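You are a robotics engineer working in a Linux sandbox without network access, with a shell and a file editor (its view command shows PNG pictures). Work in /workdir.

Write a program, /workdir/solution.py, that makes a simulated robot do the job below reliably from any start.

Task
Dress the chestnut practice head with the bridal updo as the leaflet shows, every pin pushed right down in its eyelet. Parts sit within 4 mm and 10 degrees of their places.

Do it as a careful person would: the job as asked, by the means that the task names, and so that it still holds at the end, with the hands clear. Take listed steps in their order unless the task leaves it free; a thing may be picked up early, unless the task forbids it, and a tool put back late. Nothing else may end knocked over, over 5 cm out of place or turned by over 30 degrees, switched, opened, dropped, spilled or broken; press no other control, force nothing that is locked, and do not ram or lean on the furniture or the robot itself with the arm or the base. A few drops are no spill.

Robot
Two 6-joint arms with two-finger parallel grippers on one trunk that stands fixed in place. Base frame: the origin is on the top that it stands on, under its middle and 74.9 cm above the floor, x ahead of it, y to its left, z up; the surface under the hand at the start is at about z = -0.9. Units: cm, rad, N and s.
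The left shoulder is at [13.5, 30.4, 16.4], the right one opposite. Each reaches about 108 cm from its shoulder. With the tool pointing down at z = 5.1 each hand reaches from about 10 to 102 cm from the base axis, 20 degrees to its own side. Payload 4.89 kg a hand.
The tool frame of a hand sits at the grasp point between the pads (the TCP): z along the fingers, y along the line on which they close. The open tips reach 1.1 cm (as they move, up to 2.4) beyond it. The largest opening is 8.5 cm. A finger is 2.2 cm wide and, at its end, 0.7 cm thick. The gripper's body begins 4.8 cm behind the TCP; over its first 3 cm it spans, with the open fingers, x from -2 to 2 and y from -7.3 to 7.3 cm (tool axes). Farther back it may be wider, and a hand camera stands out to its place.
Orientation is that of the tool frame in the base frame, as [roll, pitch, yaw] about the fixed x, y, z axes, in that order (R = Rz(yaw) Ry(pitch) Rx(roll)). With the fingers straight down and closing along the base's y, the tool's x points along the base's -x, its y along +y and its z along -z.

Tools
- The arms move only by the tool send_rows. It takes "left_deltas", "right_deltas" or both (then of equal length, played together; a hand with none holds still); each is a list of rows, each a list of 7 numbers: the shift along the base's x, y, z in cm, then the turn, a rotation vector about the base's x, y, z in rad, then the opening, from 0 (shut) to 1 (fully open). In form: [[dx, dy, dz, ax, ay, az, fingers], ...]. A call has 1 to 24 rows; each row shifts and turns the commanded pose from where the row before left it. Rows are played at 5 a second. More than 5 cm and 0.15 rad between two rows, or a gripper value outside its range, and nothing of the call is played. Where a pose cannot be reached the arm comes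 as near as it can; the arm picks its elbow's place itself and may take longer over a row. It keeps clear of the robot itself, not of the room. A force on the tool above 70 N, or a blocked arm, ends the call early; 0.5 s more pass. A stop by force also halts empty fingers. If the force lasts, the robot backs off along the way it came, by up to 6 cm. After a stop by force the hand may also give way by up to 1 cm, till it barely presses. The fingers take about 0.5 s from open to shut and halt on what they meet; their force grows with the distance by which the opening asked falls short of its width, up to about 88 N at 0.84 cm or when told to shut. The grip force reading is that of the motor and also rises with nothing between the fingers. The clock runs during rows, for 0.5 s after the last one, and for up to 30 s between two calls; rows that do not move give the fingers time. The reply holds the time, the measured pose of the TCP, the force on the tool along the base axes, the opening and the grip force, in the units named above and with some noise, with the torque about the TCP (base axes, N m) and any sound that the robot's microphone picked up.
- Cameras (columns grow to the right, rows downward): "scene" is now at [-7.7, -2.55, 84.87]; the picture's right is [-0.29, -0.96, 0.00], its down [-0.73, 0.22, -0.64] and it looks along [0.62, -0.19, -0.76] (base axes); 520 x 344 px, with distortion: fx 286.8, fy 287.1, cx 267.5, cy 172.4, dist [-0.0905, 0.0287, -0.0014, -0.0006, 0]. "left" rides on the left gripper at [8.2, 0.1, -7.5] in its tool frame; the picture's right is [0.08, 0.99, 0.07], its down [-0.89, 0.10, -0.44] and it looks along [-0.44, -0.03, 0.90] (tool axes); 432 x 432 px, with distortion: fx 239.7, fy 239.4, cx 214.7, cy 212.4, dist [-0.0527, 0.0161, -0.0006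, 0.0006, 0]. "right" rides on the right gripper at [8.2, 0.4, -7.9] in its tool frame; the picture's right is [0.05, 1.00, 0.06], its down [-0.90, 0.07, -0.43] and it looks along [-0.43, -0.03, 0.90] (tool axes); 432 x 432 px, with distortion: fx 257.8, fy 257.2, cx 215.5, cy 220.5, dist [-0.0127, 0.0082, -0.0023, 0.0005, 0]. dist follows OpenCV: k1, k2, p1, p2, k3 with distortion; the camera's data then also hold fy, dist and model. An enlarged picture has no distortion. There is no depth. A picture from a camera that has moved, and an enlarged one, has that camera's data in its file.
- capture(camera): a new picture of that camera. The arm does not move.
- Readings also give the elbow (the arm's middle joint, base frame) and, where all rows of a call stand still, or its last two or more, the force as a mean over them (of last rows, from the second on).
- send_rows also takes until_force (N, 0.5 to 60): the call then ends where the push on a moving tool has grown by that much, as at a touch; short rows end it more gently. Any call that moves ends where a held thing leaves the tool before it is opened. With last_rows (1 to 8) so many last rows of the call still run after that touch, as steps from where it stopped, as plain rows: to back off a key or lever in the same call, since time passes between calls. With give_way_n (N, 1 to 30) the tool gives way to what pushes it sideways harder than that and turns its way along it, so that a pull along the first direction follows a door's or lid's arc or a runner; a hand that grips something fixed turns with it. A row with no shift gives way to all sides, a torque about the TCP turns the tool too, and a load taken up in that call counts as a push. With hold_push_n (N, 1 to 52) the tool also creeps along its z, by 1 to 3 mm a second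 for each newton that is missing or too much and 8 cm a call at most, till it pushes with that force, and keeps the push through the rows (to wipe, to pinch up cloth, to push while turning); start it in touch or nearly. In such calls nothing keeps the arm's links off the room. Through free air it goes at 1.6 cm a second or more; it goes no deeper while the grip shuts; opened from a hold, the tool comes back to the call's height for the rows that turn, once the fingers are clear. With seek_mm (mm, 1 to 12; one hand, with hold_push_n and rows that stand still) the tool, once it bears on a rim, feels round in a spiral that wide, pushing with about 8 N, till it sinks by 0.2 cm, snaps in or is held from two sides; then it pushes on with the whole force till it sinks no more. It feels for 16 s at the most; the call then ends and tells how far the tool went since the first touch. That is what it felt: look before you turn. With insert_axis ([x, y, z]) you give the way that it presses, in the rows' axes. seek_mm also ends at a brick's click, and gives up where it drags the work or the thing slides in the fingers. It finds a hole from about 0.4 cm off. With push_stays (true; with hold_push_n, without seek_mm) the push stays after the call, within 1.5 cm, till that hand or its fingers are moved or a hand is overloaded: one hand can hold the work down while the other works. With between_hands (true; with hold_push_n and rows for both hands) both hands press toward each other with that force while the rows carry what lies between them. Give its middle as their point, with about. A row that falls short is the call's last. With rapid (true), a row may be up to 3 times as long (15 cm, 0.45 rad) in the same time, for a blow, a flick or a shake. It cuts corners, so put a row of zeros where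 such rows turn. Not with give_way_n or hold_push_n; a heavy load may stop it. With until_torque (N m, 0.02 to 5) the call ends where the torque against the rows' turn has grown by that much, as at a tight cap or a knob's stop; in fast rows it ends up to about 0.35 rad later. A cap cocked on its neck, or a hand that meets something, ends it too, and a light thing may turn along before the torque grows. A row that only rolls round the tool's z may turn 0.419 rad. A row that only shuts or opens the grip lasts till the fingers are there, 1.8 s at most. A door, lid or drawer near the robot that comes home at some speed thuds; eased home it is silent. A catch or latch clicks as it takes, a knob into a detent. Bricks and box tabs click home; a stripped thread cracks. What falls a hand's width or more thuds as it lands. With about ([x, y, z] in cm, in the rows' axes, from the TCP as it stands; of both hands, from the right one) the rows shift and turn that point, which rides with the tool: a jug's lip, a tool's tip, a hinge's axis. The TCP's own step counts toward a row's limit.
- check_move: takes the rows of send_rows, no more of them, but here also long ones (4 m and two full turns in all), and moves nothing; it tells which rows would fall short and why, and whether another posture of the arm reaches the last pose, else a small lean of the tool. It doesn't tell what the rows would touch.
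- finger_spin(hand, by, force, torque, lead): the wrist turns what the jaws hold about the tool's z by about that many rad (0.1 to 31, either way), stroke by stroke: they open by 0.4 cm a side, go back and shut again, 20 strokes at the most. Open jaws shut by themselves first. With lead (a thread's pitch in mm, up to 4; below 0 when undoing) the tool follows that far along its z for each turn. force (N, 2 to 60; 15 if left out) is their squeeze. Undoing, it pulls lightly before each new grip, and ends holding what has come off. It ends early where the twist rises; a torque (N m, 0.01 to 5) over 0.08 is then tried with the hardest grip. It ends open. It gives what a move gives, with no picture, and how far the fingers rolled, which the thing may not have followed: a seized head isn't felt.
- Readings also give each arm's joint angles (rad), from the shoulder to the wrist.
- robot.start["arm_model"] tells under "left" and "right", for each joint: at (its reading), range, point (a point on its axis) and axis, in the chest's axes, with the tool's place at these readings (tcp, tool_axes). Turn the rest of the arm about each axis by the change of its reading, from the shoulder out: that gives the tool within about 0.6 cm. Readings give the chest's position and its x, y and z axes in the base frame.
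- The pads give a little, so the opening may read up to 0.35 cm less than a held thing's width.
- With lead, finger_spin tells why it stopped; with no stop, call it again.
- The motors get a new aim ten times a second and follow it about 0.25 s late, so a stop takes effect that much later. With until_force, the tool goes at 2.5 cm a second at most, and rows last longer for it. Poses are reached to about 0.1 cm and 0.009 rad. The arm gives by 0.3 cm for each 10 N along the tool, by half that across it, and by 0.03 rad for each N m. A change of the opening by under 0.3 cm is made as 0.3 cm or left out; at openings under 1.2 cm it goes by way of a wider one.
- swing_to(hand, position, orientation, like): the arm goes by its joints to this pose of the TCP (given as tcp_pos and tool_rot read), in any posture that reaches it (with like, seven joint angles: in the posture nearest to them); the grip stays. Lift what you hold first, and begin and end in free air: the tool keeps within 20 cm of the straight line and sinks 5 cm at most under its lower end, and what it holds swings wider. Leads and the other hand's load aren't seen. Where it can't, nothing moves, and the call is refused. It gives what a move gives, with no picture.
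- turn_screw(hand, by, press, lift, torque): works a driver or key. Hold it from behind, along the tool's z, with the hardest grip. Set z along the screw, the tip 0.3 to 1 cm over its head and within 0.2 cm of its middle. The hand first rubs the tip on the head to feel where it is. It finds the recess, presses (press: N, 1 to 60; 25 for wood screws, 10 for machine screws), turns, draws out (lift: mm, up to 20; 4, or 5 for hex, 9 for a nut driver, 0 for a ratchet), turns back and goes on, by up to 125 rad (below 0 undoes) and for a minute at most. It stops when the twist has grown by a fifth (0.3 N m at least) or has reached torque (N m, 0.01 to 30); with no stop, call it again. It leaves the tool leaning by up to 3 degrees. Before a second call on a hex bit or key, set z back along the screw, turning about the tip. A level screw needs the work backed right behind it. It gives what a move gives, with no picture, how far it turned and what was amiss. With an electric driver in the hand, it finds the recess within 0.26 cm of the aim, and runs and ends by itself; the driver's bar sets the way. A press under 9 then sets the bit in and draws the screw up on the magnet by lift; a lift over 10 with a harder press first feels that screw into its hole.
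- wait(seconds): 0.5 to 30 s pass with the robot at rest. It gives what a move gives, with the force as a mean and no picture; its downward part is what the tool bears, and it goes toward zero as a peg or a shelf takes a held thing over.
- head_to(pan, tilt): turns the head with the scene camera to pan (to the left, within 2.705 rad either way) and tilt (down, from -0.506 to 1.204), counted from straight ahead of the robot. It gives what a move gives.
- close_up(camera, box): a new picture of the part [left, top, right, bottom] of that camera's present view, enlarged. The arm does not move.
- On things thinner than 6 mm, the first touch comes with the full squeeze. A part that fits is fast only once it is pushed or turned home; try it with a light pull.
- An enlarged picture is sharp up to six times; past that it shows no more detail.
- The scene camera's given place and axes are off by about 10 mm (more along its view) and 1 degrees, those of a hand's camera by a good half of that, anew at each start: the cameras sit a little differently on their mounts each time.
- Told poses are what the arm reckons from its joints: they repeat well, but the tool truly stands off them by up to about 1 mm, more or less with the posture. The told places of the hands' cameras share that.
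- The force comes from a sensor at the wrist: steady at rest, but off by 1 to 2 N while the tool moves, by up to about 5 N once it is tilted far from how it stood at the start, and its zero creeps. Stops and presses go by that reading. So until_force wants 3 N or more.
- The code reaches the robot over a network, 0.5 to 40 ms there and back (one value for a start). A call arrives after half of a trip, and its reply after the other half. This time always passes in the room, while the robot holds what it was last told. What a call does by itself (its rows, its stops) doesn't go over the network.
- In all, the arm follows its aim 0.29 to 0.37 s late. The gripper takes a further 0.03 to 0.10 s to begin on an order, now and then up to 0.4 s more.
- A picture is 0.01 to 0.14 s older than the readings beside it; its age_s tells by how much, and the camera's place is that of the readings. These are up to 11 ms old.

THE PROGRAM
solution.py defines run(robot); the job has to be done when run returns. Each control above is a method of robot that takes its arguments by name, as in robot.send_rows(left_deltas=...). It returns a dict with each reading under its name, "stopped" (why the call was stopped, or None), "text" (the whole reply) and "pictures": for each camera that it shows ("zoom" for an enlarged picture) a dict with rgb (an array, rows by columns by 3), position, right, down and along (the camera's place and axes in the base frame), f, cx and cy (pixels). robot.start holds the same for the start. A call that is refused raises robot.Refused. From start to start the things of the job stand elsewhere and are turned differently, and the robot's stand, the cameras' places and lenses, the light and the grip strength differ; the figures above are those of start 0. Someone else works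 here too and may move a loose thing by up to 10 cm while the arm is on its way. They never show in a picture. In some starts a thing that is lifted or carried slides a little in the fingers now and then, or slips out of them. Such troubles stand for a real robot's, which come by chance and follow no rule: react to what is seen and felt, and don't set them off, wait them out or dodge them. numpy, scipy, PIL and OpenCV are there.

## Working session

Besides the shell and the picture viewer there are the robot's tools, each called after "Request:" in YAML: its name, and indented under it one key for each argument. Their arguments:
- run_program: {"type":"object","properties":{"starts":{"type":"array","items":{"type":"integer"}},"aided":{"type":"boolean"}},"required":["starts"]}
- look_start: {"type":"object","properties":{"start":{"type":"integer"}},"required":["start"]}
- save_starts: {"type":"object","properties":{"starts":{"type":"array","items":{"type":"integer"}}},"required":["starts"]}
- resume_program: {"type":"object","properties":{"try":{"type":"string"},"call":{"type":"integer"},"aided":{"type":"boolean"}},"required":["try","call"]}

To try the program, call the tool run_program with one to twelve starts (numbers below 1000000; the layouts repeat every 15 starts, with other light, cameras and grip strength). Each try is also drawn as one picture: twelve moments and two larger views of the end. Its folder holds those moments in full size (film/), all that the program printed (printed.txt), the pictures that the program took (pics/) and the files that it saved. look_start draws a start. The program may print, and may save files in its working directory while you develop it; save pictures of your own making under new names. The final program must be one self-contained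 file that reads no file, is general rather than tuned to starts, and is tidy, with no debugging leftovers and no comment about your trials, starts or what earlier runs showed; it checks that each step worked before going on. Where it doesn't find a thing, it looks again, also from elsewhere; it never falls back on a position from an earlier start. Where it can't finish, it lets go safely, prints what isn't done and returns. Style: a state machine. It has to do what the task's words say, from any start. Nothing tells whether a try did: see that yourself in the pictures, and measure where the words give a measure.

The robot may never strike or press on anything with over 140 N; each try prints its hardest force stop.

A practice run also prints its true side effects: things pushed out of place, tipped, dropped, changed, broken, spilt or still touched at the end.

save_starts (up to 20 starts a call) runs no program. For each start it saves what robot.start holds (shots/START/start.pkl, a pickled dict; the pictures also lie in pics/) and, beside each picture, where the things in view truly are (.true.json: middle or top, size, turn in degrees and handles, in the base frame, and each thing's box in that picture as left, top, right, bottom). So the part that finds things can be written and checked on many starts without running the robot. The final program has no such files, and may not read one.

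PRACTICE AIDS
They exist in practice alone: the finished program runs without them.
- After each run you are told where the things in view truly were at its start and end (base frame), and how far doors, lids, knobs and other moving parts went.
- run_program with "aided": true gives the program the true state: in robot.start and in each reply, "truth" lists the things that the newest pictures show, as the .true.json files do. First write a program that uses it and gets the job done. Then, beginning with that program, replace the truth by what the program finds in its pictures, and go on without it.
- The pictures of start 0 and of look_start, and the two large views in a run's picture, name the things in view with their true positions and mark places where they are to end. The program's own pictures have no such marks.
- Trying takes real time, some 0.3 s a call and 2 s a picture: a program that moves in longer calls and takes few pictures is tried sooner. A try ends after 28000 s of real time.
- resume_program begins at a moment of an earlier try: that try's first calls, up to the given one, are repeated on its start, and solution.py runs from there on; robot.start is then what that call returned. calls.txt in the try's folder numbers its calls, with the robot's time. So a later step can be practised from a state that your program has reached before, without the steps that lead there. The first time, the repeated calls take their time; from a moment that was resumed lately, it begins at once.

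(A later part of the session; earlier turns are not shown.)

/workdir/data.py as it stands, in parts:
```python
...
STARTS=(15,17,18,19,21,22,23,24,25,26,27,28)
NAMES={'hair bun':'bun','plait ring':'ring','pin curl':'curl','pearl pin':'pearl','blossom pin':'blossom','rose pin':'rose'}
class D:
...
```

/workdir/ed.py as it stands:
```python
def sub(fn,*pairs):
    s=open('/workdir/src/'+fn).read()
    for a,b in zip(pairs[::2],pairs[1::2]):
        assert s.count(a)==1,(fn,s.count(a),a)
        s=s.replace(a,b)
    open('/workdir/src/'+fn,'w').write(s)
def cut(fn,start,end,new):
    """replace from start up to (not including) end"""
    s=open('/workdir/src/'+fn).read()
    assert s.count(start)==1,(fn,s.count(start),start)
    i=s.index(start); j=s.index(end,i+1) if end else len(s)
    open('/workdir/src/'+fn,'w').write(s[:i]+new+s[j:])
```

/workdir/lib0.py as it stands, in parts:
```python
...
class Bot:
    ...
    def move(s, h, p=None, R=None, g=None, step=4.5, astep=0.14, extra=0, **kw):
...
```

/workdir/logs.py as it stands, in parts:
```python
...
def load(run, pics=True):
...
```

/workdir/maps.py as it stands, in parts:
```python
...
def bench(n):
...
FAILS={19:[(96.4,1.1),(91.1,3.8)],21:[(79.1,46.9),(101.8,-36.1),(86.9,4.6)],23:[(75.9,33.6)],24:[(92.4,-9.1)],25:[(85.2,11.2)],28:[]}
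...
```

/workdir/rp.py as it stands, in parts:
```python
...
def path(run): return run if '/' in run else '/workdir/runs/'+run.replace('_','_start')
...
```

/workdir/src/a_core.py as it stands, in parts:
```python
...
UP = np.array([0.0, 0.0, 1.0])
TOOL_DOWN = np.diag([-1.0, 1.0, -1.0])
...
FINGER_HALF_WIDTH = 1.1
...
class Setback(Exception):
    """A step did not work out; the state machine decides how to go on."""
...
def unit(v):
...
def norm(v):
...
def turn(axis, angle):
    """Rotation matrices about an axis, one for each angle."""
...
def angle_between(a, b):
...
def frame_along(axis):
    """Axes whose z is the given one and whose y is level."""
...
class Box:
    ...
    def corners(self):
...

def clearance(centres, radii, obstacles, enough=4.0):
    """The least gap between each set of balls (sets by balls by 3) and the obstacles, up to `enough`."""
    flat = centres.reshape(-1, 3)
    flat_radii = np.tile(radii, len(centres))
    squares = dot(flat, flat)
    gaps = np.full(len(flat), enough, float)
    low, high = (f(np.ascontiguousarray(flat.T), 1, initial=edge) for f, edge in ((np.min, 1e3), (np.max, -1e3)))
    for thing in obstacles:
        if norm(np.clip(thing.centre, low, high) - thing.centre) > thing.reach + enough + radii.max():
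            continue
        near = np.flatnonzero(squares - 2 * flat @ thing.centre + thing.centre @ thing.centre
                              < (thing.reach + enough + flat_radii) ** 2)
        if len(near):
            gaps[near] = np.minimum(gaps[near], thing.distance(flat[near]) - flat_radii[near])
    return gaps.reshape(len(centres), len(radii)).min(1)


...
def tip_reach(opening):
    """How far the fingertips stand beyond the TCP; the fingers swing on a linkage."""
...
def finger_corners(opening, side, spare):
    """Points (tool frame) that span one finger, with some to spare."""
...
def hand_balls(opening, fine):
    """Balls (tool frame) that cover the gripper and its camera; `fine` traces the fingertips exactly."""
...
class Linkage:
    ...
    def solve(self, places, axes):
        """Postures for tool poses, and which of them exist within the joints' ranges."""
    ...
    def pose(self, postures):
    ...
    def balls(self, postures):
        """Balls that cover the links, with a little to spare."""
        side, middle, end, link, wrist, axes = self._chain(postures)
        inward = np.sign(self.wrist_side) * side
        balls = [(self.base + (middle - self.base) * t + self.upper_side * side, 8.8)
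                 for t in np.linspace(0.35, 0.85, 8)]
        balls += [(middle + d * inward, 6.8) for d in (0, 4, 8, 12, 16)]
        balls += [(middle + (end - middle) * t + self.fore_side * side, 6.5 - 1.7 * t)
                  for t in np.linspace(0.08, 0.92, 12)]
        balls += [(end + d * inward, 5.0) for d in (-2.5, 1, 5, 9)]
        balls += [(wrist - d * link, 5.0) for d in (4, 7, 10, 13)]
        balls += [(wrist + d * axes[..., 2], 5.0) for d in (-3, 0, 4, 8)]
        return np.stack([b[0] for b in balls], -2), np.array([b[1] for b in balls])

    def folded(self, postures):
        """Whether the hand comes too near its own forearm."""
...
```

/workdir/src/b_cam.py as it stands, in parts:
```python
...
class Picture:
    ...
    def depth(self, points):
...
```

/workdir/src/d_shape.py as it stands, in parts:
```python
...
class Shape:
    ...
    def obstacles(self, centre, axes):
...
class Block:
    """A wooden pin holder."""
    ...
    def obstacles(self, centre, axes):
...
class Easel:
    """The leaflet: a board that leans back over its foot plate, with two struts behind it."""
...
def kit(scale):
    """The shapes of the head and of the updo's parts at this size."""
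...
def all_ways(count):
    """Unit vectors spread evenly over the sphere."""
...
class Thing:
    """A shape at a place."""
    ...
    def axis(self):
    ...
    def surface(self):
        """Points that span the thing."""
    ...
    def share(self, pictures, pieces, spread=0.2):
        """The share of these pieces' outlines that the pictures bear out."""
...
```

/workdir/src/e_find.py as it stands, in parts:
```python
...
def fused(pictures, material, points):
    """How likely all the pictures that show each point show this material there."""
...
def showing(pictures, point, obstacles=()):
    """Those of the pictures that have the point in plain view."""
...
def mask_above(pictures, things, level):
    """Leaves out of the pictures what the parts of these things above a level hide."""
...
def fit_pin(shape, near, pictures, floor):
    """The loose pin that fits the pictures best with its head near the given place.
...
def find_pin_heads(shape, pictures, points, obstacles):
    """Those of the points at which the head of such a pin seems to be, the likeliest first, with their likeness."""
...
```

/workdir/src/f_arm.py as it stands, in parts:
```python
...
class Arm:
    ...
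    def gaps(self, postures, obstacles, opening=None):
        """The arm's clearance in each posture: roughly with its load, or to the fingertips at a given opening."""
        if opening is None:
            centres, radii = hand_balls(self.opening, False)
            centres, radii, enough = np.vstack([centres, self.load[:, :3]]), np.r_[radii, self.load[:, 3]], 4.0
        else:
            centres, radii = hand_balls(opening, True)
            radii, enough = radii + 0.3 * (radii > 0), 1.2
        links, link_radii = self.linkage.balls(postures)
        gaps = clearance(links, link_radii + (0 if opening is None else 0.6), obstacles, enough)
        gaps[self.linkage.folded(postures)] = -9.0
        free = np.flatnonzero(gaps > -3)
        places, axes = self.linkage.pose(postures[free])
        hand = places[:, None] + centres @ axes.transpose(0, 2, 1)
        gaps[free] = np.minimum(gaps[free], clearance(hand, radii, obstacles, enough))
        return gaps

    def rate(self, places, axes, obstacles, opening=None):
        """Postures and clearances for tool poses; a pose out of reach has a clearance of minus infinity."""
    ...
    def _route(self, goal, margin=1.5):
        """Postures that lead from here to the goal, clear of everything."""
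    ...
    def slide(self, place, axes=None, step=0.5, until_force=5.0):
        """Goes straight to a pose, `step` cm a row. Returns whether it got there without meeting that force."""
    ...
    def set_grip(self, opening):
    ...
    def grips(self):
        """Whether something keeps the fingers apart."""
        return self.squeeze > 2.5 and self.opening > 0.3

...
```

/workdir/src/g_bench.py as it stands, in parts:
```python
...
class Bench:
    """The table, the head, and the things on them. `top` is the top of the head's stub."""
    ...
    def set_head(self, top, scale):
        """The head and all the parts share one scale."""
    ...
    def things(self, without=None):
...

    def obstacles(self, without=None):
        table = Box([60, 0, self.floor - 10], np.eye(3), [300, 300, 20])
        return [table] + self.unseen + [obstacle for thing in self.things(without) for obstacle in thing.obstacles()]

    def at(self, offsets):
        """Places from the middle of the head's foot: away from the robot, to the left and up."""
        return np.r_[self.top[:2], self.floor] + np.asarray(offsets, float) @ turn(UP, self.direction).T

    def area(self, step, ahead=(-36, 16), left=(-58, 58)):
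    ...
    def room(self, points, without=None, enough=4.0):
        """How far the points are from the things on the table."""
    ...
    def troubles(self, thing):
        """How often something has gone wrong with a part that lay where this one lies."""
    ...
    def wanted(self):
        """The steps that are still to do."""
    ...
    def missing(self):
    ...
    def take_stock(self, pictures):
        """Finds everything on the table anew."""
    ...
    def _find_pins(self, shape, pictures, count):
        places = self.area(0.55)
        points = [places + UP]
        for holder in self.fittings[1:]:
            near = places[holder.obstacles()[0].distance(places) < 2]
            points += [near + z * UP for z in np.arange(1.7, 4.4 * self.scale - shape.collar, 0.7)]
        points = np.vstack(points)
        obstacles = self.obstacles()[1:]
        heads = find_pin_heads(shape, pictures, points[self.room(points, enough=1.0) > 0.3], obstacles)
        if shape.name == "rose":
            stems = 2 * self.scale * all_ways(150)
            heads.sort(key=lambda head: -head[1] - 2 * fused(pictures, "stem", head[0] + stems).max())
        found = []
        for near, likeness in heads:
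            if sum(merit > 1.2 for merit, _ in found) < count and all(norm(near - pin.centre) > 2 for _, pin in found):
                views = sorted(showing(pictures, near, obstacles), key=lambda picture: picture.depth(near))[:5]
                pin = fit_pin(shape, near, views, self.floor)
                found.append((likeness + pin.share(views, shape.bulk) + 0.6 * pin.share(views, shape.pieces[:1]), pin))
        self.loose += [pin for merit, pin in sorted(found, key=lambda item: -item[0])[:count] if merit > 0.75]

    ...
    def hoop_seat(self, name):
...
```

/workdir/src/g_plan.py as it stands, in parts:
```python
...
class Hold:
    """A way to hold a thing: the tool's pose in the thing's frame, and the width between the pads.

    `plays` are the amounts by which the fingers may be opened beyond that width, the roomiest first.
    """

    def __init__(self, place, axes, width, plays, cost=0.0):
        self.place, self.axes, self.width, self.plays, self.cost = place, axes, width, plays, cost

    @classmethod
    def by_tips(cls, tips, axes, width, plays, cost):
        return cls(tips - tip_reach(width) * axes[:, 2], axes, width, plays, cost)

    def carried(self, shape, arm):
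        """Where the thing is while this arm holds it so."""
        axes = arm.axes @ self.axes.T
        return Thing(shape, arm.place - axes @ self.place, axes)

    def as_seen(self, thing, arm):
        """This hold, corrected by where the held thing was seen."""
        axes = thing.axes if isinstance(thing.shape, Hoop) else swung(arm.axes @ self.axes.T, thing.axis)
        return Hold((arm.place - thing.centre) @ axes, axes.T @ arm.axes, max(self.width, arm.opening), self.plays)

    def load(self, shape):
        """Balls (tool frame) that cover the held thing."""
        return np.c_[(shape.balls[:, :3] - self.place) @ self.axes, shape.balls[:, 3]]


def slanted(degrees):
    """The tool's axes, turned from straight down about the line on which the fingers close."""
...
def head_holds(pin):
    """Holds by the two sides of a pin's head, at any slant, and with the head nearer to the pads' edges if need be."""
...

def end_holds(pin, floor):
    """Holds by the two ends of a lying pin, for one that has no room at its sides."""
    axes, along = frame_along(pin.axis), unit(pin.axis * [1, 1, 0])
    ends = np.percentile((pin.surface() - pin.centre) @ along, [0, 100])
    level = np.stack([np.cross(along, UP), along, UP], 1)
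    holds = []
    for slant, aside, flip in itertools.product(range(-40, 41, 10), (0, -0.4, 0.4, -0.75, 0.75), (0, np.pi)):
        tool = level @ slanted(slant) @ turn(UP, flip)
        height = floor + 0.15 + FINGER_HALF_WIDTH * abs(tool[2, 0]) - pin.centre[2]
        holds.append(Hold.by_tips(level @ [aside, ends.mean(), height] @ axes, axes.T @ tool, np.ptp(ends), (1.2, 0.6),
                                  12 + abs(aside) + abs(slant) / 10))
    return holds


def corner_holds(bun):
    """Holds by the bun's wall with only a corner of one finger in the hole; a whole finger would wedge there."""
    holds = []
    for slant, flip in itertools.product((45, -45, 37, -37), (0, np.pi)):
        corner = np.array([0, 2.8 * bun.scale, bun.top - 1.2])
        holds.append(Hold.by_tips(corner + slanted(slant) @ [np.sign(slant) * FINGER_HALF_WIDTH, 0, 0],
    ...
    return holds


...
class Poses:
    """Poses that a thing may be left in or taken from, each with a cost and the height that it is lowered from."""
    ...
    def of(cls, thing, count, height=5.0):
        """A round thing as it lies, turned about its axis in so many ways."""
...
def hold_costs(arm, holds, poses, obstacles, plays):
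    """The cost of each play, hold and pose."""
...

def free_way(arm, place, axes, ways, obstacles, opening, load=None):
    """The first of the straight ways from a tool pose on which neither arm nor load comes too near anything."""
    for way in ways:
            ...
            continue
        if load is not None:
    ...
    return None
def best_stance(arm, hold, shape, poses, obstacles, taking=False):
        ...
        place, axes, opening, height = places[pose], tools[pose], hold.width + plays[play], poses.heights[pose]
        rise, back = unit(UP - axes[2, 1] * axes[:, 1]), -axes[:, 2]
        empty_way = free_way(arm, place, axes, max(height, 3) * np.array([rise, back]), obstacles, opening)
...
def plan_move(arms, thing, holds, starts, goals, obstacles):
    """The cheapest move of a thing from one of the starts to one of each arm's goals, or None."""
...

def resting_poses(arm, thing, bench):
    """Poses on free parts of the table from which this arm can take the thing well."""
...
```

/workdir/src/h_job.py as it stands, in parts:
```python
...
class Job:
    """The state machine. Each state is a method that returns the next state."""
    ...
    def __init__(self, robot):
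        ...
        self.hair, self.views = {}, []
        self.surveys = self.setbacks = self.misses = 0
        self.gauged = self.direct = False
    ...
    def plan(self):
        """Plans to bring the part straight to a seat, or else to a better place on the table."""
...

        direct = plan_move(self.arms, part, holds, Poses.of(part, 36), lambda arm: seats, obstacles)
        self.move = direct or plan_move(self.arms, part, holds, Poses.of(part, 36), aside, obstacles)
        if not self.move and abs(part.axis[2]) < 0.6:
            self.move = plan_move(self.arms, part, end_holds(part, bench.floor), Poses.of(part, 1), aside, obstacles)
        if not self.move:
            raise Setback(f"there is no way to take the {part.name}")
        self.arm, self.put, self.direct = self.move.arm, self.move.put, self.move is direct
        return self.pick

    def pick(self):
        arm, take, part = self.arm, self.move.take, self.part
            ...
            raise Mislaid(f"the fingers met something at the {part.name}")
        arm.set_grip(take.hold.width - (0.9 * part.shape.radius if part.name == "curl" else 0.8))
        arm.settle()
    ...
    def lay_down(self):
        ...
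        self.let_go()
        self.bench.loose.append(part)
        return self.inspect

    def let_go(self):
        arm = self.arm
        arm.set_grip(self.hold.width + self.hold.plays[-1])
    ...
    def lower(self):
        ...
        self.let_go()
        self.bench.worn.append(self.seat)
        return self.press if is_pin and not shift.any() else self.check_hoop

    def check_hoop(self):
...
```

```bash
cd /workdir; cp src/x.py src/x5.py; cat > e1.py <<'E'
from ed import *
cut('a_core.py','        balls = [(self.base + (middle','        balls += [(end + d * inward','''        balls = [(self.base + (middle - self.base) * t + self.upper_side * side, 6.2 if t < 0.9 else 8.3)
                 for t in np.linspace(0.36, 1.06, 11)]
        balls += [(middle + d * inward, 6.5) for d in (0, 4)]
        balls += [(middle + (end - middle) * t + self.fore_side * side, 4.1 if 0.2 < t < 0.8 else 5.9)
                  for t in np.linspace(0.1, 1.03, 14)]
''')
sub('a_core.py','for d in (-2.5, 1, 5, 9)]','for d in (-2.5, 5, 9)]')
sub('f_arm.py','''        gaps = clearance(links, link_radii + (0 if opening is None else 0.6), obstacles, enough)
''','''        gaps = clearance(links, link_radii, obstacles) if opening is None else clearance(links, link_radii, obstacles) / 4
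''','free = np.flatnonzero(gaps > -3)','free = np.flatnonzero(gaps > (-3 if opening is None else 0))')
sub('g_plan.py','''def end_holds(''','''def shaft_holds(pin):
    """Holds by the end of a pin's shaft, for one whose head is out of reach."""
    holds = []
    for slant, flip, (down, cost) in itertools.product(range(80, 181, 5), (0, np.pi), ((1.2, 0), (0.7, 1))):
        lowest_corner = (pin.bottom + down) * UP + slanted(slant) @ [0, 0, 0.25]
        tips = lowest_corner + slanted(slant) @ [-min(0.8, 3 * np.sin(np.radians(slant))), 0, 0]
        holds.append(Hold.by_tips(tips, slanted(slant) @ turn(UP, flip), 0.27 * pin.scale, (1.8, 1.0), 6 + cost))
    return holds


def end_holds(''')
E
python e1.py; cat > t10.py <<'E'
from maps import *
np.set_printoptions(precision=2,suppress=True,linewidth=200)
h=shaft_holds(kit(1)['curl'])
for x in h[::20]: print((x.place+finger_corners(.27,1,0)[:2]@x.axes.T).ravel(),x.axes[:,2])
for n,ms in FAILS.items():
    b,arms=bench(n); b.loose=[t for t in b.loose if any(norm(t.centre[:2]-m)<1 for m in ms)]
    b.worn=[b.hoop_seat('bun'),b.hoop_seat('ring')]
    for t in b.loose:
        print(n,t.name,t.centre,end=' ')
        for nm,H,P in (('head',head_holds(t.shape),Poses.of(t,36)),('shaft',shaft_holds(t.shape),Poses.of(t,72)),('end',end_holds(t,b.floor),Poses.of(t,1)))[:2+(abs(t.axis[2])<.6)]:
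            t0=time.time(); c=[np.isfinite(hold_costs(a,H,P,b.obstacles(t),H[0].plays)).sum().item() for a in arms]
            m=plan_move(arms,t,H,P,lambda a:resting_poses(a,t,b),b.obstacles(t))
            print('|',nm,c,m and f'{m.arm.hand} {m.take.cost:.1f}+{m.put.cost:.1f} z={m.take.axes[:,2]}','%.0fs'%(time.time()-t0),end=' ')
        print()
E
python t10.py
```

```text
[ 0.08  0.13 -4.13 -0.3   0.13 -1.97] [-0.98  0.   -0.17]
[-0.73  0.14 -3.99 -0.16  0.14 -1.87] [-0.97  0.    0.26]
[-1.41  0.14 -3.51  0.    0.14 -1.83] [-0.77  0.    0.64]
[-1.83  0.13 -2.8   0.17  0.13 -1.87] [-0.42  0.    0.91]
[-1.1   0.14 -1.97  1.1   0.14 -1.97] [-0.  0.  1.]
19 curl [91.15  3.8   0.44] | head [0, 0] None 0s | shaft [0, 8] right 1.7+2.6 z=[ 0.36  0.57 -0.74] 0s 
19 curl [96.36  1.14  0.42] | head [0, 0] None 0s | shaft [0, 0] None 0s 
21 rose [79.47 47.17  3.89] | head [492, 0] left 0.5+1.6 z=[-0.13  0.11 -0.98] 1s | shaft [0, 0] None 0s 
21 blossom [79.08 46.91  3.8 ] | head [422, 0] None 2s | shaft [0, 0] None 0s 
21 curl [86.94  4.6   0.22] | head [0, 0] None 0s | shaft [0, 0] None 0s 
21 curl [101.82 -36.07   0.32] | head [0, 0] None 0s | shaft [0, 48] right 2.3+2.8 z=[ 0.64  0.09 -0.77] 0s 
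23 blossom [75.86 33.57  0.25] | head [0, 0] None 0s | shaft [0, 0] None 0s | end [0, 0] None 0s 
24 curl [92.37 -9.06  0.45] | head [0, 0] None 0s | shaft [0, 59] right 1.4+2.9 z=[ 0.39 -0.42 -0.82] 1s 
25 curl [85.16 11.17  0.81] | head [0, 0] None 0s | shaft [6, 0] None 0s | end [0, 0] None 0s 
```

```bash
cd /workdir && cat > t13.py <<'E'
from maps import *
np.set_printoptions(precision=2,suppress=True,linewidth=200)
rng=np.random.default_rng(0)
for n,m in ((19,(96.4,1.1)),(21,(86.9,4.6)),(25,(85.2,11.2)),(23,(75.9,33.6))):
    b,arms=bench(n); b.loose=[t for t in b.loose if norm(t.centre[:2]-m)<1]; t=b.loose[0]
    b.worn=[b.hoop_seat('bun'),b.hoop_seat('ring')]; obs=b.obstacles(t)
    print(n,t.centre,t.axis,'floor %.2f'%b.floor,'room',b.room(t.centre+np.c_[[0,-1,-2,-2.7]]*t.axis,t))
    for nm,pt,w in (('head',t.centre+.3*UP,2*t.shape.radius+.6),('shaft',t.centre+(t.shape.bottom+.5)*t.axis,1.2)):
      for a in arms:
        c,rad=hand_balls(w,True)
        def f(X):
            A=Rotation.from_rotvec(X[:,:3]).as_matrix(); P=pt-A[:,:,2]*(tip_reach(w)-.25)-A[:,:,0]*.85*np.tanh(X[:,3:])
            q,ok=a.linkage.solve(P,A); L,R=a.linkage.balls(q); gl=clearance(L,R,obs,9); gh=clearance(P[:,None]+c@A.transpose(0,2,1),rad,obs)
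            return np.where(ok&~a.linkage.folded(q),np.minimum(gl,gh*2),-50),gl,gh,q,A
        X=np.c_[Rotation.random(20000,rng).as_rotvec(),rng.normal(size=20000)*2]
        for s in (.1,.05,.03,.02,.01):
            X=X[np.argsort(-f(X)[0])[:40]]; X=np.vstack([X,np.repeat(X,30,0)+rng.normal(size=(1200,4))*[s,s,s,.5]])
        v,gl,gh,q,A=f(X); k=v.argmax()
        L,R=a.linkage.balls(q[k])
        if v[k]>-40: print('  ',nm,a.hand,'links %.2f hand %.2f'%(gl[k],gh[k]),q[k],'z',A[k][:,2],'y.axis %.2f'%(A[k][:,1]@t.axis),'ball',(clearance(L[:,None],np.zeros(1),obs,20)-R).argmin())
E
python t13.py
```

```text
19 [96.36  1.14  0.42] [ 0.03  0.04 -1.  ] floor -0.42 room [4. 4. 4. 4.]
   head left links 0.04 hand 0.02 [-0.04  1.52  0.3   2.01 -1.19 -2.17] z [ 0.04 -0.93 -0.36] y.axis -0.39 ball 33
   head right links -2.31 hand -0.51 [ 0.25  1.19  0.79  2.55  0.21 -0.01] z [ 0.46  0.34 -0.82] y.axis -0.15 ball 14
   shaft left links 0.72 hand 0.37 [-0.03  1.49  0.34  1.93 -1.25 -1.96] z [ 0.01 -0.95 -0.32] y.axis -0.30 ball 33
   shaft right links -0.69 hand 2.19 [ 0.26  1.14  0.84  2.59  0.17 -0.  ] z [ 0.5   0.31 -0.81] y.axis -0.11 ball 14
21 [86.94  4.6   0.22] [ 0.01  0.1  -1.  ] floor -0.54 room [2.03 2.35 2.98 3.53]
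   head left links -1.84 hand -0.93 [-0.52  1.23  0.98  2.77  0.93  2.39] z [ 0.68  0.53 -0.5 ] y.axis 0.05 ball 27
   head right links 0.39 hand 0.18 [ 0.21  1.09  0.99  2.45  0.61 -0.97] z [ 0.17  0.62 -0.76] y.axis 0.02 ball 8
   shaft left links -0.63 hand -0.31 [-0.53  1.24  0.98  3.08  0.94 -2.15] z [ 0.79  0.47 -0.39] y.axis 0.90 ball 33
   shaft right links 2.25 hand 1.14 [ 0.19  1.04  1.15  2.75  0.65 -1.04] z [ 0.3   0.67 -0.68] y.axis 0.21 ball 8
25 [85.16 11.17  0.81] [-0.14  0.98  0.14] floor -0.28 room [4. 4. 4. 4.]
   head left links 4.81 hand 0.80 [ 0.05  1.43  0.21  0.86 -0.94 -0.58] z [-0.38 -0.83 -0.42] y.axis 0.56 ball 37
   head right links -0.33 hand -0.17 [ 0.34  1.07  1.05  2.68  0.39 -0.87] z [ 0.34  0.52 -0.78] y.axis 0.40 ball 8
   shaft left links 0.85 hand 0.40 [-0.23  1.2   0.47  1.51 -0.05  2.81] z [-0.17 -0.02 -0.99] y.axis -0.99 ball 29
   shaft right links 0.32 hand 0.16 [ 0.34  1.06  1.1   2.76  0.32 -0.65] z [ 0.41  0.48 -0.78] y.axis 0.60 ball 8
23 [75.86 33.57  0.25] [-0.92 -0.06  0.38] floor -0.76 room [1.23 1.21 1.18 1.17]
   head left links 3.85 hand 0.89 [ 0.08  0.66  1.57  2.31 -0.05  1.6 ] z [ 0.08 -0.04 -1.  ] y.axis -0.89 ball 37
   head right links -2.26 hand -1.12 [0.65 1.26 0.71 2.66 0.16 0.06] z [ 0.4   0.51 -0.76] y.axis 0.61 ball 13
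   shaft left links 2.71 hand -0.13 [ 0.06  0.74  1.42  2.16 -0.    1.69] z [-0. -0. -1.] y.axis -0.92 ball 37
   shaft right links -4.67 hand -1.53 [ 0.71  1.36  0.61  2.75 -0.1  -0.02] z [ 0.6   0.38 -0.7 ] y.axis 0.47 ball 10
```

```bash
cd /workdir && cat > e1.py <<'E'
from ed import *
sub('f_arm.py','(-3 if opening is None else 0))','(-3 if opening is None else -0.8))')
cut('g_plan.py','def shaft_holds(','def corner_holds(','''def cramped_holds(arm, pin, obstacles):
    """Holds of a pin that is hard to get at, by its head or by the end of its shaft, bred for the room they leave."""
    shape, frame = pin.shape, frame_along(pin.axis)
    for height, width, most_skew, plays in ((0, 2 * shape.radius, 0.6 if pin.name == "curl" else 0.3, (1.3, 0.9)),
                                            (shape.bottom + 0.5, 0.27 * shape.scale, 0.3, (1.6, 0.9))):
        def tools(genes):
            axes = Rotation.from_euler("ZXY", genes[:, :3] * [3.5, most_skew, 3.5]).as_matrix() @ TOOL_DOWN
            return (height * UP + 0.85 * genes[:, 3:4] * axes[..., 0]
                    + (0.55 + 0.35 * genes[:, 4:] - tip_reach(width)) * axes[..., 2]), axes

        def merit(genes):
            places, axes = tools(genes)
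            places, axes = pin.centre + places @ frame.T, frame @ axes
            gaps = [arm.rate(places + 3 * way, axes, obstacles, width + plays[-1])[1] for way in (0, *ways_out(axes))]
            return (np.minimum(gaps[0], 0.6) + np.minimum(np.maximum(*gaps[1:]), 0.25)
                    + 0.04 * (genes[:, 4] - genes[:, 1] ** 2 - genes[:, 3] ** 2))

        for _ in range(2):
            genes = arm.random.uniform(-1, 1, (6000, 5))
            for spread in np.geomspace(0.04, 0.004, 6):
                best = genes[np.argsort(-merit(genes))[:20]]
                brood = np.repeat(best, 20, 0) + spread * arm.random.normal(size=(400, 5)) * [1, 8, 1, 12, 12]
                genes = np.vstack([best, np.clip(brood, -1, 1)])
            (place,), (axes,) = tools(best[:1])
            yield Hold(place, axes, width, plays)


def end_holds(pin, floor):
    """Holds by the two ends of a lying pin, for one that has no room at its sides."""
    axes, along = frame_along(pin.axis), unit(pin.axis * [1, 1, 0])
    ends = np.percentile((pin.surface() - pin.centre) @ along, [0, 100])
    level = np.stack([np.cross(along, UP), along, UP], 1)
    holds = []
    for slant, aside, flip in itertools.product(range(-42, 43, 3), np.linspace(-0.8, 0.8, 5), (0, np.pi)):
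        tool = level @ slanted(slant) @ turn(UP, flip)
        height = floor + 0.15 + FINGER_HALF_WIDTH * abs(tool[2, 0]) - pin.centre[2]
        holds.append(Hold.by_tips(level @ [aside, ends.mean(), height] @ axes, axes.T @ tool, np.ptp(ends), (1.2, 0.6),
                                  abs(aside) + abs(slant) / 10))
    return holds


''')
sub('g_plan.py','''def free_way(''','''def ways_out(axes):
    """The ways on which open fingers may leave a thing: as nearly up as can be, and back along themselves."""
    return unit(UP - axes[..., 2:, 1] * axes[..., 1]), -axes[..., 2]


def free_way(''','rise, back = unit(UP - axes[2, 1] * axes[:, 1]), -axes[:, 2]','rise, back = ways_out(axes)',
'''def resting_poses(''','''def plan_rescue(arms, pin, goals, obstacles):
    """A move for a pin that none of the usual holds can take, or None."""
    choices = [([arm], [hold]) for arm in arms for hold in cramped_holds(arm, pin, obstacles)]
    if abs(pin.axis[2]) < 0.6:
        choices.append((arms, end_holds(pin, obstacles[0].corners()[:, 2].max())))
    moves = [plan_move(some, pin, holds, Poses.of(pin, 1, 3.0), goals, obstacles) for some, holds in choices]
    return min(filter(None, moves), key=lambda move: move.cost, default=None)


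def resting_poses(''')
E
python e1.py; cat > t10.py <<'E'
from maps import *
np.set_printoptions(precision=2,suppress=True,linewidth=200)
for n,ms in FAILS.items():
    b,arms=bench(n); b.loose=[t for t in b.loose if any(norm(t.centre[:2]-m)<1 for m in ms) and t.centre[2]<2]
    b.worn=[b.hoop_seat('bun'),b.hoop_seat('ring')]
    for a in arms: a.posture=np.array([0.9*np.sign(a.linkage.base[1]),-.1,1.45,1.35,0,0]); a.place,a.axes=a.linkage.pose(a.posture)
    for t in list(b.loose):
        t0=time.time(); m=plan_rescue(arms,t,lambda a:resting_poses(a,t,b),b.obstacles(t))
        print(n,t.name,t.centre,m and f'{m.arm.hand} w{m.take.hold.width:.1f} {m.take.cost:.1f}+{m.put.cost:.1f} z={m.take.axes[:,2]} gap {m.arm.rate(m.take.place[None],m.take.axes[None],b.obstacles(t),m.take.opening)[1]}','%.0fs'%(time.time()-t0),end=' ')
        if m:
            t0=time.time(); m.arm.opening=m.take.opening
            try: print('route',len(m.arm._route(m.arm.linkage.solve(m.take.place+m.take.empty_way,m.take.axes)[0])),'%.0fs'%(time.time()-t0),end='')
            except Setback as e: print(e,end='')
        print(); b.loose.remove(t)
E
python t10.py
```

```text
19 curl [91.15  3.8   0.44] right w0.3 0.5+3.1 z=[ 0.4   0.38 -0.83] gap [0.52] 2s route 2 0s
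19 curl [96.36  1.14  0.42] left w0.3 8.2+2.5 z=[ 0.01 -0.95 -0.32] gap [0.17] 2s route 3 0s
21 curl [86.94  4.6   0.22] right w0.3 0.5+2.2 z=[ 0.22  0.64 -0.73] gap [0.5] 2s route 2 0s
21 curl [101.82 -36.07   0.32] right w0.3 0.7+13.0 z=[ 0.6   0.08 -0.79] gap [0.34] 1s route 2 0s
23 blossom [75.86 33.57  0.25] None 2s 
24 curl [92.37 -9.06  0.45] right w0.3 0.5+3.0 z=[ 0.62 -0.26 -0.74] gap [0.51] 2s route 4 0s
25 curl [85.16 11.17  0.81] left w2.5 1.7+1.9 z=[-0.17  0.08 -0.98] gap [0.36] 3s route 3 0s
```

```bash
cd /workdir && cat > t14.py <<'E'
from maps import *
np.set_printoptions(precision=2,suppress=True,linewidth=200)
b,arms=bench(23); t=[t for t in b.loose if norm(t.centre[:2]-(75.9,33.6))<1][0]; b.loose=[t]; a=arms[0]
b.worn=[b.hoop_seat('bun'),b.hoop_seat('ring')]
H=end_holds(t,b.floor); P,A=Poses.of(t,1).tools(H); P,A=P[:,0],A[:,0]; w=H[0].width+.6; print(w)
obs=b.obstacles(t); G=np.array([a.rate(P,A,[o],w)[1] for o in obs]).T; k=np.argsort(-G.min(1))[:5]; print(G[k],A[k][:,:,2])
E
python t14.py
```

```text
3.9396023553311332
[[ 0.22  0.58  1.    1.    1.    1.   -0.02  1.    1.  ]
 [ 0.22 -0.05  1.    1.    1.    1.    0.13  1.    0.86]
 [ 0.22  0.12  1.    1.    1.    1.   -0.1   1.    0.77]
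 [ 0.22  0.34  1.    1.    1.    1.   -0.12  1.    0.96]
 [ 0.22  1.    1.    1.    1.    1.   -0.15  1.    1.  ]] [[ 0.   -0.05 -1.  ]
 [-0.   -0.   -1.  ]
 [-0.    0.05 -1.  ]
 [-0.   -0.   -1.  ]
 [ 0.01 -0.1  -0.99]]
```

```bash
cd /workdir && cat > e1.py <<'E'
from ed import *
sub('a_core.py','''def clearance(''','''class Yielding:
    """An obstacle that may be brushed, and so counts as smaller by `give`."""

    def __init__(self, obstacle, give):
        self.obstacle, self.give, self.centre, self.reach = obstacle, give, obstacle.centre, obstacle.reach

    def distance(self, points):
        return self.obstacle.distance(points) + self.give


def clearance(''')
cut('g_bench.py','    def obstacles(self','    def at(self','''    def obstacles(self, without=None, give=0.0):
        """The table and then all the rest; the things that lie loose on it may be brushed by `give`."""
        found = [Box([60, 0, self.floor - 10], np.eye(3), [300, 300, 20])] + self.unseen
        for thing in self.things(without):
            yields = give and (thing.name == "holder" or thing in self.loose)
            found += [Yielding(obstacle, give) if yields else obstacle for obstacle in thing.obstacles()]
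        return found

''')
cut('g_plan.py','def plan_rescue(','def resting_poses(','''def plan_rescue(arms, pin, goals, bench):
    """A move for a pin that none of the usual holds can take, or None."""
    for give in (0, 0.35):
        obstacles = bench.obstacles(pin, give)
        choices = [([arm], [hold]) for arm in arms for hold in cramped_holds(arm, pin, obstacles)]
        if abs(pin.axis[2]) < 0.6:
            choices.append((arms, end_holds(pin, bench.floor)))
        moves = [plan_move(some, pin, holds, Poses.of(pin, 1, 3.0), goals, obstacles) for some, holds in choices]
        if any(moves):
            return min(filter(None, moves), key=lambda move: move.cost + arms[0].random.uniform(0, 6 * bench.troubles(pin)))
    return None


''')
sub('g_plan.py','''                                  abs(aside) + abs(slant) / 10))
''','''                                  2 + abs(aside) + abs(slant) / 10))
        holds[-1].scrapes = pin.centre[2] + pin.shape.bottom * pin.axis[2] < floor + 0.6
''','''        self.place, self.axes, self.width, self.plays, self.cost = place, axes, width, plays, cost
''','''        self.place, self.axes, self.width, self.plays, self.cost = place, axes, width, plays, cost
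        self.scrapes = False
''','''the roomiest first.
''','''the roomiest first.
    For a hold that `scrapes`, the fingertips have to go right down to the table.
''')
cut('h_job.py','        direct = plan_move(','        if not self.move:\n            raise','''        direct = plan_move(self.arms, part, holds, Poses.of(part, 36), lambda arm: seats, obstacles)
        self.move, patience = direct, 4 + 3 * self.detours
        if not direct or direct.cost > patience + 4:
            detour = plan_move(self.arms, part, holds, Poses.of(part, 36), aside, obstacles)
            if isinstance(part.shape, Pin) and (not detour or detour.take.cost > 4.5):
                detour = min(filter(None, (detour, plan_rescue(self.arms, part, aside, bench))),
                             key=lambda move: move.take.cost - 2 * (move is detour), default=None)
            if detour and (not direct or detour.cost + patience < direct.cost):
                self.move = detour
''')
sub('h_job.py','self.surveys = self.setbacks = self.misses = 0','self.surveys = self.setbacks = self.misses = self.detours = 0',
'''        self.bench.loose.append(part)
''','''        self.bench.loose.append(part)
        self.detours += 1
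        if self.detours > 4:
            raise Setback(f"the {part.name} finds no good place on the table")
''','''        self.bench.worn.append(self.seat)
''','''        self.bench.worn.append(self.seat)
        self.detours = 0
''','''        arm.set_grip(take.hold.width - (0.9''','''        if take.hold.scrapes:
            arm.slide(take.place - 0.5 * UP, take.axes, 0.06, 3)
        arm.set_grip(take.hold.width - (0.9''')
sub('f_arm.py','self.squeeze > 2.5 and self.opening > 0.3','self.squeeze > 2.5 and self.opening > 0.12')
E
python e1.py; sed -i 's/resting_poses(a,t,b),b.obstacles(t))/resting_poses(a,t,b),b)/' t10.py; python t10.py; python show.py runs/027_start22 200 330 | grep "g=0.00" | head -8 | cut -c1-200
```

```text
19 curl [91.15  3.8   0.44] right w0.3 0.5+3.1 z=[ 0.4   0.38 -0.83] gap [0.52] 2s route 2 0s
19 curl [96.36  1.14  0.42] left w0.3 8.2+2.5 z=[ 0.01 -0.95 -0.32] gap [0.17] 2s route 3 0s
21 curl [86.94  4.6   0.22] right w0.3 0.5+2.2 z=[ 0.22  0.64 -0.73] gap [0.5] 2s route 2 0s
21 curl [101.82 -36.07   0.32] right w0.3 0.7+13.0 z=[ 0.6   0.08 -0.79] gap [0.34] 1s route 2 0s
23 blossom [75.86 33.57  0.25] left w3.3 0.9+2.6 z=[-0. -0. -1.] gap [-0.05] 4s route 3 0s
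24 curl [92.37 -9.06  0.45] right w0.3 0.5+3.0 z=[ 0.62 -0.26 -0.74] gap [0.51] 2s route 4 0s
25 curl [85.16 11.17  0.81] left w2.5 1.7+1.9 z=[-0.17  0.08 -0.98] gap [0.36] 2s route 3 0s
223 24 press send_ l t=346.3 n=1 d=[0. 0. 0.] g=0.00  -> [70.88, 12.21, 27.37] F=[-0.1, -1.2, 0.6] w=0.0 gf=57.2 
224 24 press send_ l t=347.6 n=3 d=[-0.08 -0.01 -0.29] g=0.00  -> [70.74, 12.19, 27.05] F=[-0.4, -1.0, 0.6] w=0.0 gf=57.0 
225 24 press send_ l t=351.6 n=16 d=[ 0.06  0.01 -3.07] g=0.00 {'until_force': 6} -> [70.75, 12.19, 24.35] F=[0.5, -0.3, 1.6] w=0.0 gf=61.1 stopped in row 16 (left hand): the force on the tool changed
226 24 press send_ l t=353.4 n=6 d=[-0.01  0.    2.7 ] g=0.00 {'until_force': 15} -> [70.73, 12.22, 27.01] F=[-0.2, -1.0, 0.5] w=0.0 gf=57.3 
227 25 inspect send_ l t=355.9 n=9 d=[12.57 18.48 -6.76] g=0.00  -> [83.31, 30.67, 20.26] F=[-1.1, -0.9, 0.8] w=0.0 gf=56.4 
228 25 inspect send_ l t=356.9 n=2 d=[0. 0. 0.] g=0.00  -> [83.31, 30.66, 20.28] F=[-0.9, -1.0, 0.6] w=0.0 gf=57.0 
230 25 inspect send_ l t=360.6 n=15 d=[1.29 7.76 0.82] g=0.00  -> [84.6, 38.44, 21.08] F=[-0.3, -0.8, 0.2] w=0.0 gf=56.6 
231 25 inspect send_ l t=361.6 n=2 d=[0. 0. 0.] g=0.00  -> [84.6, 38.42, 21.05] F=[-0.5, -0.9, 0.2] w=0.0 gf=57.5 
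```

```bash
cd /workdir; cat > t15.py <<'E'
from data import *
from multiprocessing import Pool
import maps
np.set_printoptions(precision=2,suppress=True,linewidth=200); cv2.setNumThreads(1)
def one(n):
    d=D(n); b,_=maps.bench(n); mask_above(d.survey,[b.head],4); mask_above(d.survey,b.fittings[:1],2); b.loose=[t for t in b.loose if isinstance(t.shape,maps.Hoop)]
    shape=d.kit['rose']; pictures=d.survey; true=np.array([t['centre'] for t in d.things if 'rose' in t['name']][0])
    places=b.area(.55); points=[places+UP]
    for h in b.fittings[1:]:
        near=places[h.obstacles()[0].distance(places)<2]; points+=[near+z*UP for z in np.arange(1.7,4.4*b.scale-shape.collar,.7)]
    points=np.vstack(points); obs=b.obstacles()[1:]
    heads=find_pin_heads(shape,pictures,points[b.room(points,enough=1.)>.3],obs); o=f'{n}:'
    for near,l in heads[:6]:
        views=sorted(showing(pictures,near,obs),key=lambda p:p.depth(near))[:5]
        r=fit_pin(shape,near,views,b.floor); bl=fit_pin(d.kit['blossom'],near,views,b.floor)
        o+=f"\n  {'*' if norm(near-true)<4 else ' '} z{near[2]:.1f} like {l:.2f} stem {fused(pictures,'stem',near+2*b.scale*all_ways(150)).max():.2f} rose {r.share(views,shape.bulk):.2f} st {r.share(views,shape.pieces[1:3]):.2f} sh {r.share(views,shape.pieces[:1]):.2f} blossom {bl.share(views,bl.shape.bulk):.2f}"
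        if o.count('\n')>=2 and '*' in o: break
    return o
if __name__=='__main__':
    for o in Pool(2).imap(one,STARTS): print(o)
E
python t15.py; python - <<'E'
import sys; sys.path.insert(0,'/workdir')
from logs import *
for s in (15,17,22):
    L=load(f'/workdir/runs/027_start{s}',False); print(sorted({l['rep'][h+'_gripper_width'] for l in L for h in ('left','right') if h+'_deltas' in l['kw'] and l['kw'][h+'_deltas'][-1][6]==0})[-4:])
E
```

```text
15:
  * z0.1 like 0.71 stem 0.97 rose 0.96 st 0.74 sh 0.66 blossom 0.85
    z4.3 like 0.50 stem 0.00 rose 0.49 st 0.00 sh 0.45 blossom 0.98
17:
  * z0.2 like 0.63 stem 0.95 rose 0.78 st 0.65 sh 0.61 blossom 0.62
    z4.4 like 0.51 stem 0.00 rose 0.54 st 0.00 sh 0.02 blossom 0.96
18:
  * z0.7 like 0.72 stem 0.78 rose 0.87 st 0.65 sh 0.44 blossom 0.85
    z4.2 like 0.66 stem 0.00 rose 0.49 st 0.00 sh 0.28 blossom 0.95
19:
  * z0.6 like 0.82 stem 0.96 rose 0.93 st 0.70 sh 0.30 blossom 0.82
    z3.4 like 0.51 stem 0.00 rose 0.39 st 0.00 sh 0.08 blossom 0.97
21:
  * z6.8 like 0.83 stem 0.29 rose 0.80 st 0.00 sh 0.03 blossom 0.55
    z4.7 like 0.61 stem 0.00 rose 0.41 st 0.00 sh 0.14 blossom 0.99
22:
  * z0.9 like 0.68 stem 0.90 rose 0.96 st 0.81 sh 0.51 blossom 0.85
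    z0.9 like 0.64 stem 0.00 rose 0.39 st 0.00 sh 0.00 blossom 0.98
23:
  * z0.2 like 0.63 stem 0.92 rose 0.78 st 0.57 sh 0.06 blossom 0.77
    z4.4 like 0.56 stem 0.00 rose 0.46 st 0.00 sh 0.03 blossom 0.86
24:
  * z0.6 like 0.73 stem 0.97 rose 0.95 st 0.72 sh 0.46 blossom 0.85
    z4.8 like 0.55 stem 0.00 rose 0.50 st 0.00 sh 0.05 blossom 0.97
25:
  * z0.7 like 0.64 stem 0.75 rose 0.89 st 0.40 sh 0.02 blossom 0.81
    z4.2 like 0.56 stem 0.00 rose 0.44 st 0.00 sh 0.31 blossom 0.94
26:
    z4.9 like 0.71 stem 0.00 rose 0.42 st 0.00 sh 0.06 blossom 0.96
    z4.9 like 0.66 stem 0.00 rose 0.47 st 0.00 sh 0.11 blossom 0.96
  * z0.7 like 0.63 stem 0.92 rose 0.88 st 0.58 sh 0.11 blossom 0.85
27:
  * z0.9 like 0.74 stem 0.97 rose 0.86 st 0.69 sh 0.37 blossom 0.82
    z4.4 like 0.70 stem 0.00 rose 0.47 st 0.00 sh 0.09 blossom 0.95
28:
  * z0.6 like 0.70 stem 0.96 rose 0.77 st 0.64 sh 0.44 blossom 0.75
    z4.1 like 0.53 stem 0.00 rose 0.46 st 0.00 sh 0.03 blossom 0.97
[0.0]
[0.0]
[0.0]
```

```bash
cd /workdir && cat > e1.py <<'E'
from ed import *
sub('g_bench.py','''                found.append((likeness + pin.share(views, shape.bulk) + 0.6 * pin.share(views, shape.pieces[:1]), pin))
''','''                head, shaft = pin.share(views, shape.bulk), pin.share(views, shape.pieces[:1])
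                only_a_blossom = shape.name == "rose" and head < 0.62
                found.append((likeness + head + 0.6 * shaft - 0.45 * only_a_blossom, pin))
''')
sub('f_arm.py','self.opening > 0.12','self.opening > 0.07')
E
python e1.py; cat > t4.py <<'E'
from data import *
import sys
from multiprocessing import Pool
np.set_printoptions(precision=1,suppress=True,linewidth=250); cv2.setNumThreads(1)
def stock(b,d,n):
    f=f'tmp/stock{n}.pkl'
    if not os.path.exists(f):
        b.take_stock(d.survey); pickle.dump([(t.name,t.centre,t.axes,getattr(t.shape,'size',getattr(t.shape,'width',None))) for t in b.fittings+b.loose],open(f,'wb'))
    T=[Thing(Block(s) if nm=='holder' else Easel(s) if nm=='leaflet' else b.kit[nm],c,a) for nm,c,a,s in pickle.load(open(f,'rb'))]
    b.unseen=[]; b.fittings=[t for t in T if t.name in('holder','leaflet')]; b.loose=T[len(b.fittings):]
def one(n):
    d=D(n)
    class R: start=d.L[0]['rep']
    j=Job(R); b=j.bench=Bench(d.top*[1,1,0],d.yaw); b.set_head(d.top,d.scale); mask_above(d.survey,[b.head],4)
    t0=time.time(); stock(b,d,n); o=f'{n} missing {b.missing()} unmatched {[t["name"] for t in d.things if t["name"] in NAMES and not any(x.name==NAMES[t["name"]] and norm(x.centre-t["centre"])<3.2 for x in b.loose)]}'
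    T=0
    while b.wanted():
        nm=b.wanted()[0]; t=j.part=min([t for t in b.loose if t.name==nm],key=lambda t:t.axis[2]); j.detours=0
        seats,depth=b.seats(); s=seats[0]; x=f' | {nm[:2]}{np.degrees(angle_between(t.axis,UP)):.0f} '; odd=False
        try:
            for i in range(4):
                t0=time.time(); j.plan(); m=j.move; T=max(T,time.time()-t0)
                x+=f'{m.arm.hand[0]}{m.take.hold.cost:.0f}+{m.take.cost:.1f}+{m.put.cost:.1f}'+('R' if m.take.hold.plays!=(1.2,.6) else '')+' '
                odd|=m.take.cost>3.5 or m.put.cost>5 or i>1
                if j.direct: s=min(seats,key=lambda s:norm(s.centre-m.put.centre)); break
                t.centre,t.axes=m.put.centre,m.put.axes@m.put.hold.axes.T; j.detours+=1
                if abs(t.axis[2])<.8: t.axes=frame_along(unit(t.axis*[1,1,0])); t.centre=np.r_[t.centre[:2],b.floor+t.shape.radius]
        except Setback as e: x+=f'FAIL {t.centre} {t.axis}'; odd=True
        if odd: o+=x
        b.loose.remove(t); b.worn.append(s)
    return o+f' T={T:.0f}'
if __name__=='__main__':
  for o in Pool(2).imap(one,[int(a) for a in sys.argv[1:]] or STARTS): print(o)
E
rm tmp/stock*.pkl; python t4.py
```

```text
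15 missing [] unmatched [] T=5
17 missing [] unmatched [] T=4
18 missing [] unmatched [] T=2
19 missing [] unmatched [] | cu178 l0+8.5+2.3R l1+0.2+0.9  T=3
21 missing [] unmatched [] | cu179 r0+3.4+12.8R r4+0.7+1.1 r2+0.3+0.4  T=5
22 missing [] unmatched [] T=6
23 missing [] unmatched [] T=7
24 missing [] unmatched [] T=5
25 missing [] unmatched [] T=5
26 missing [] unmatched [] | bl71 l2+3.6+1.5  T=3
27 missing [] unmatched [] T=4
28 missing [] unmatched [] T=2
```

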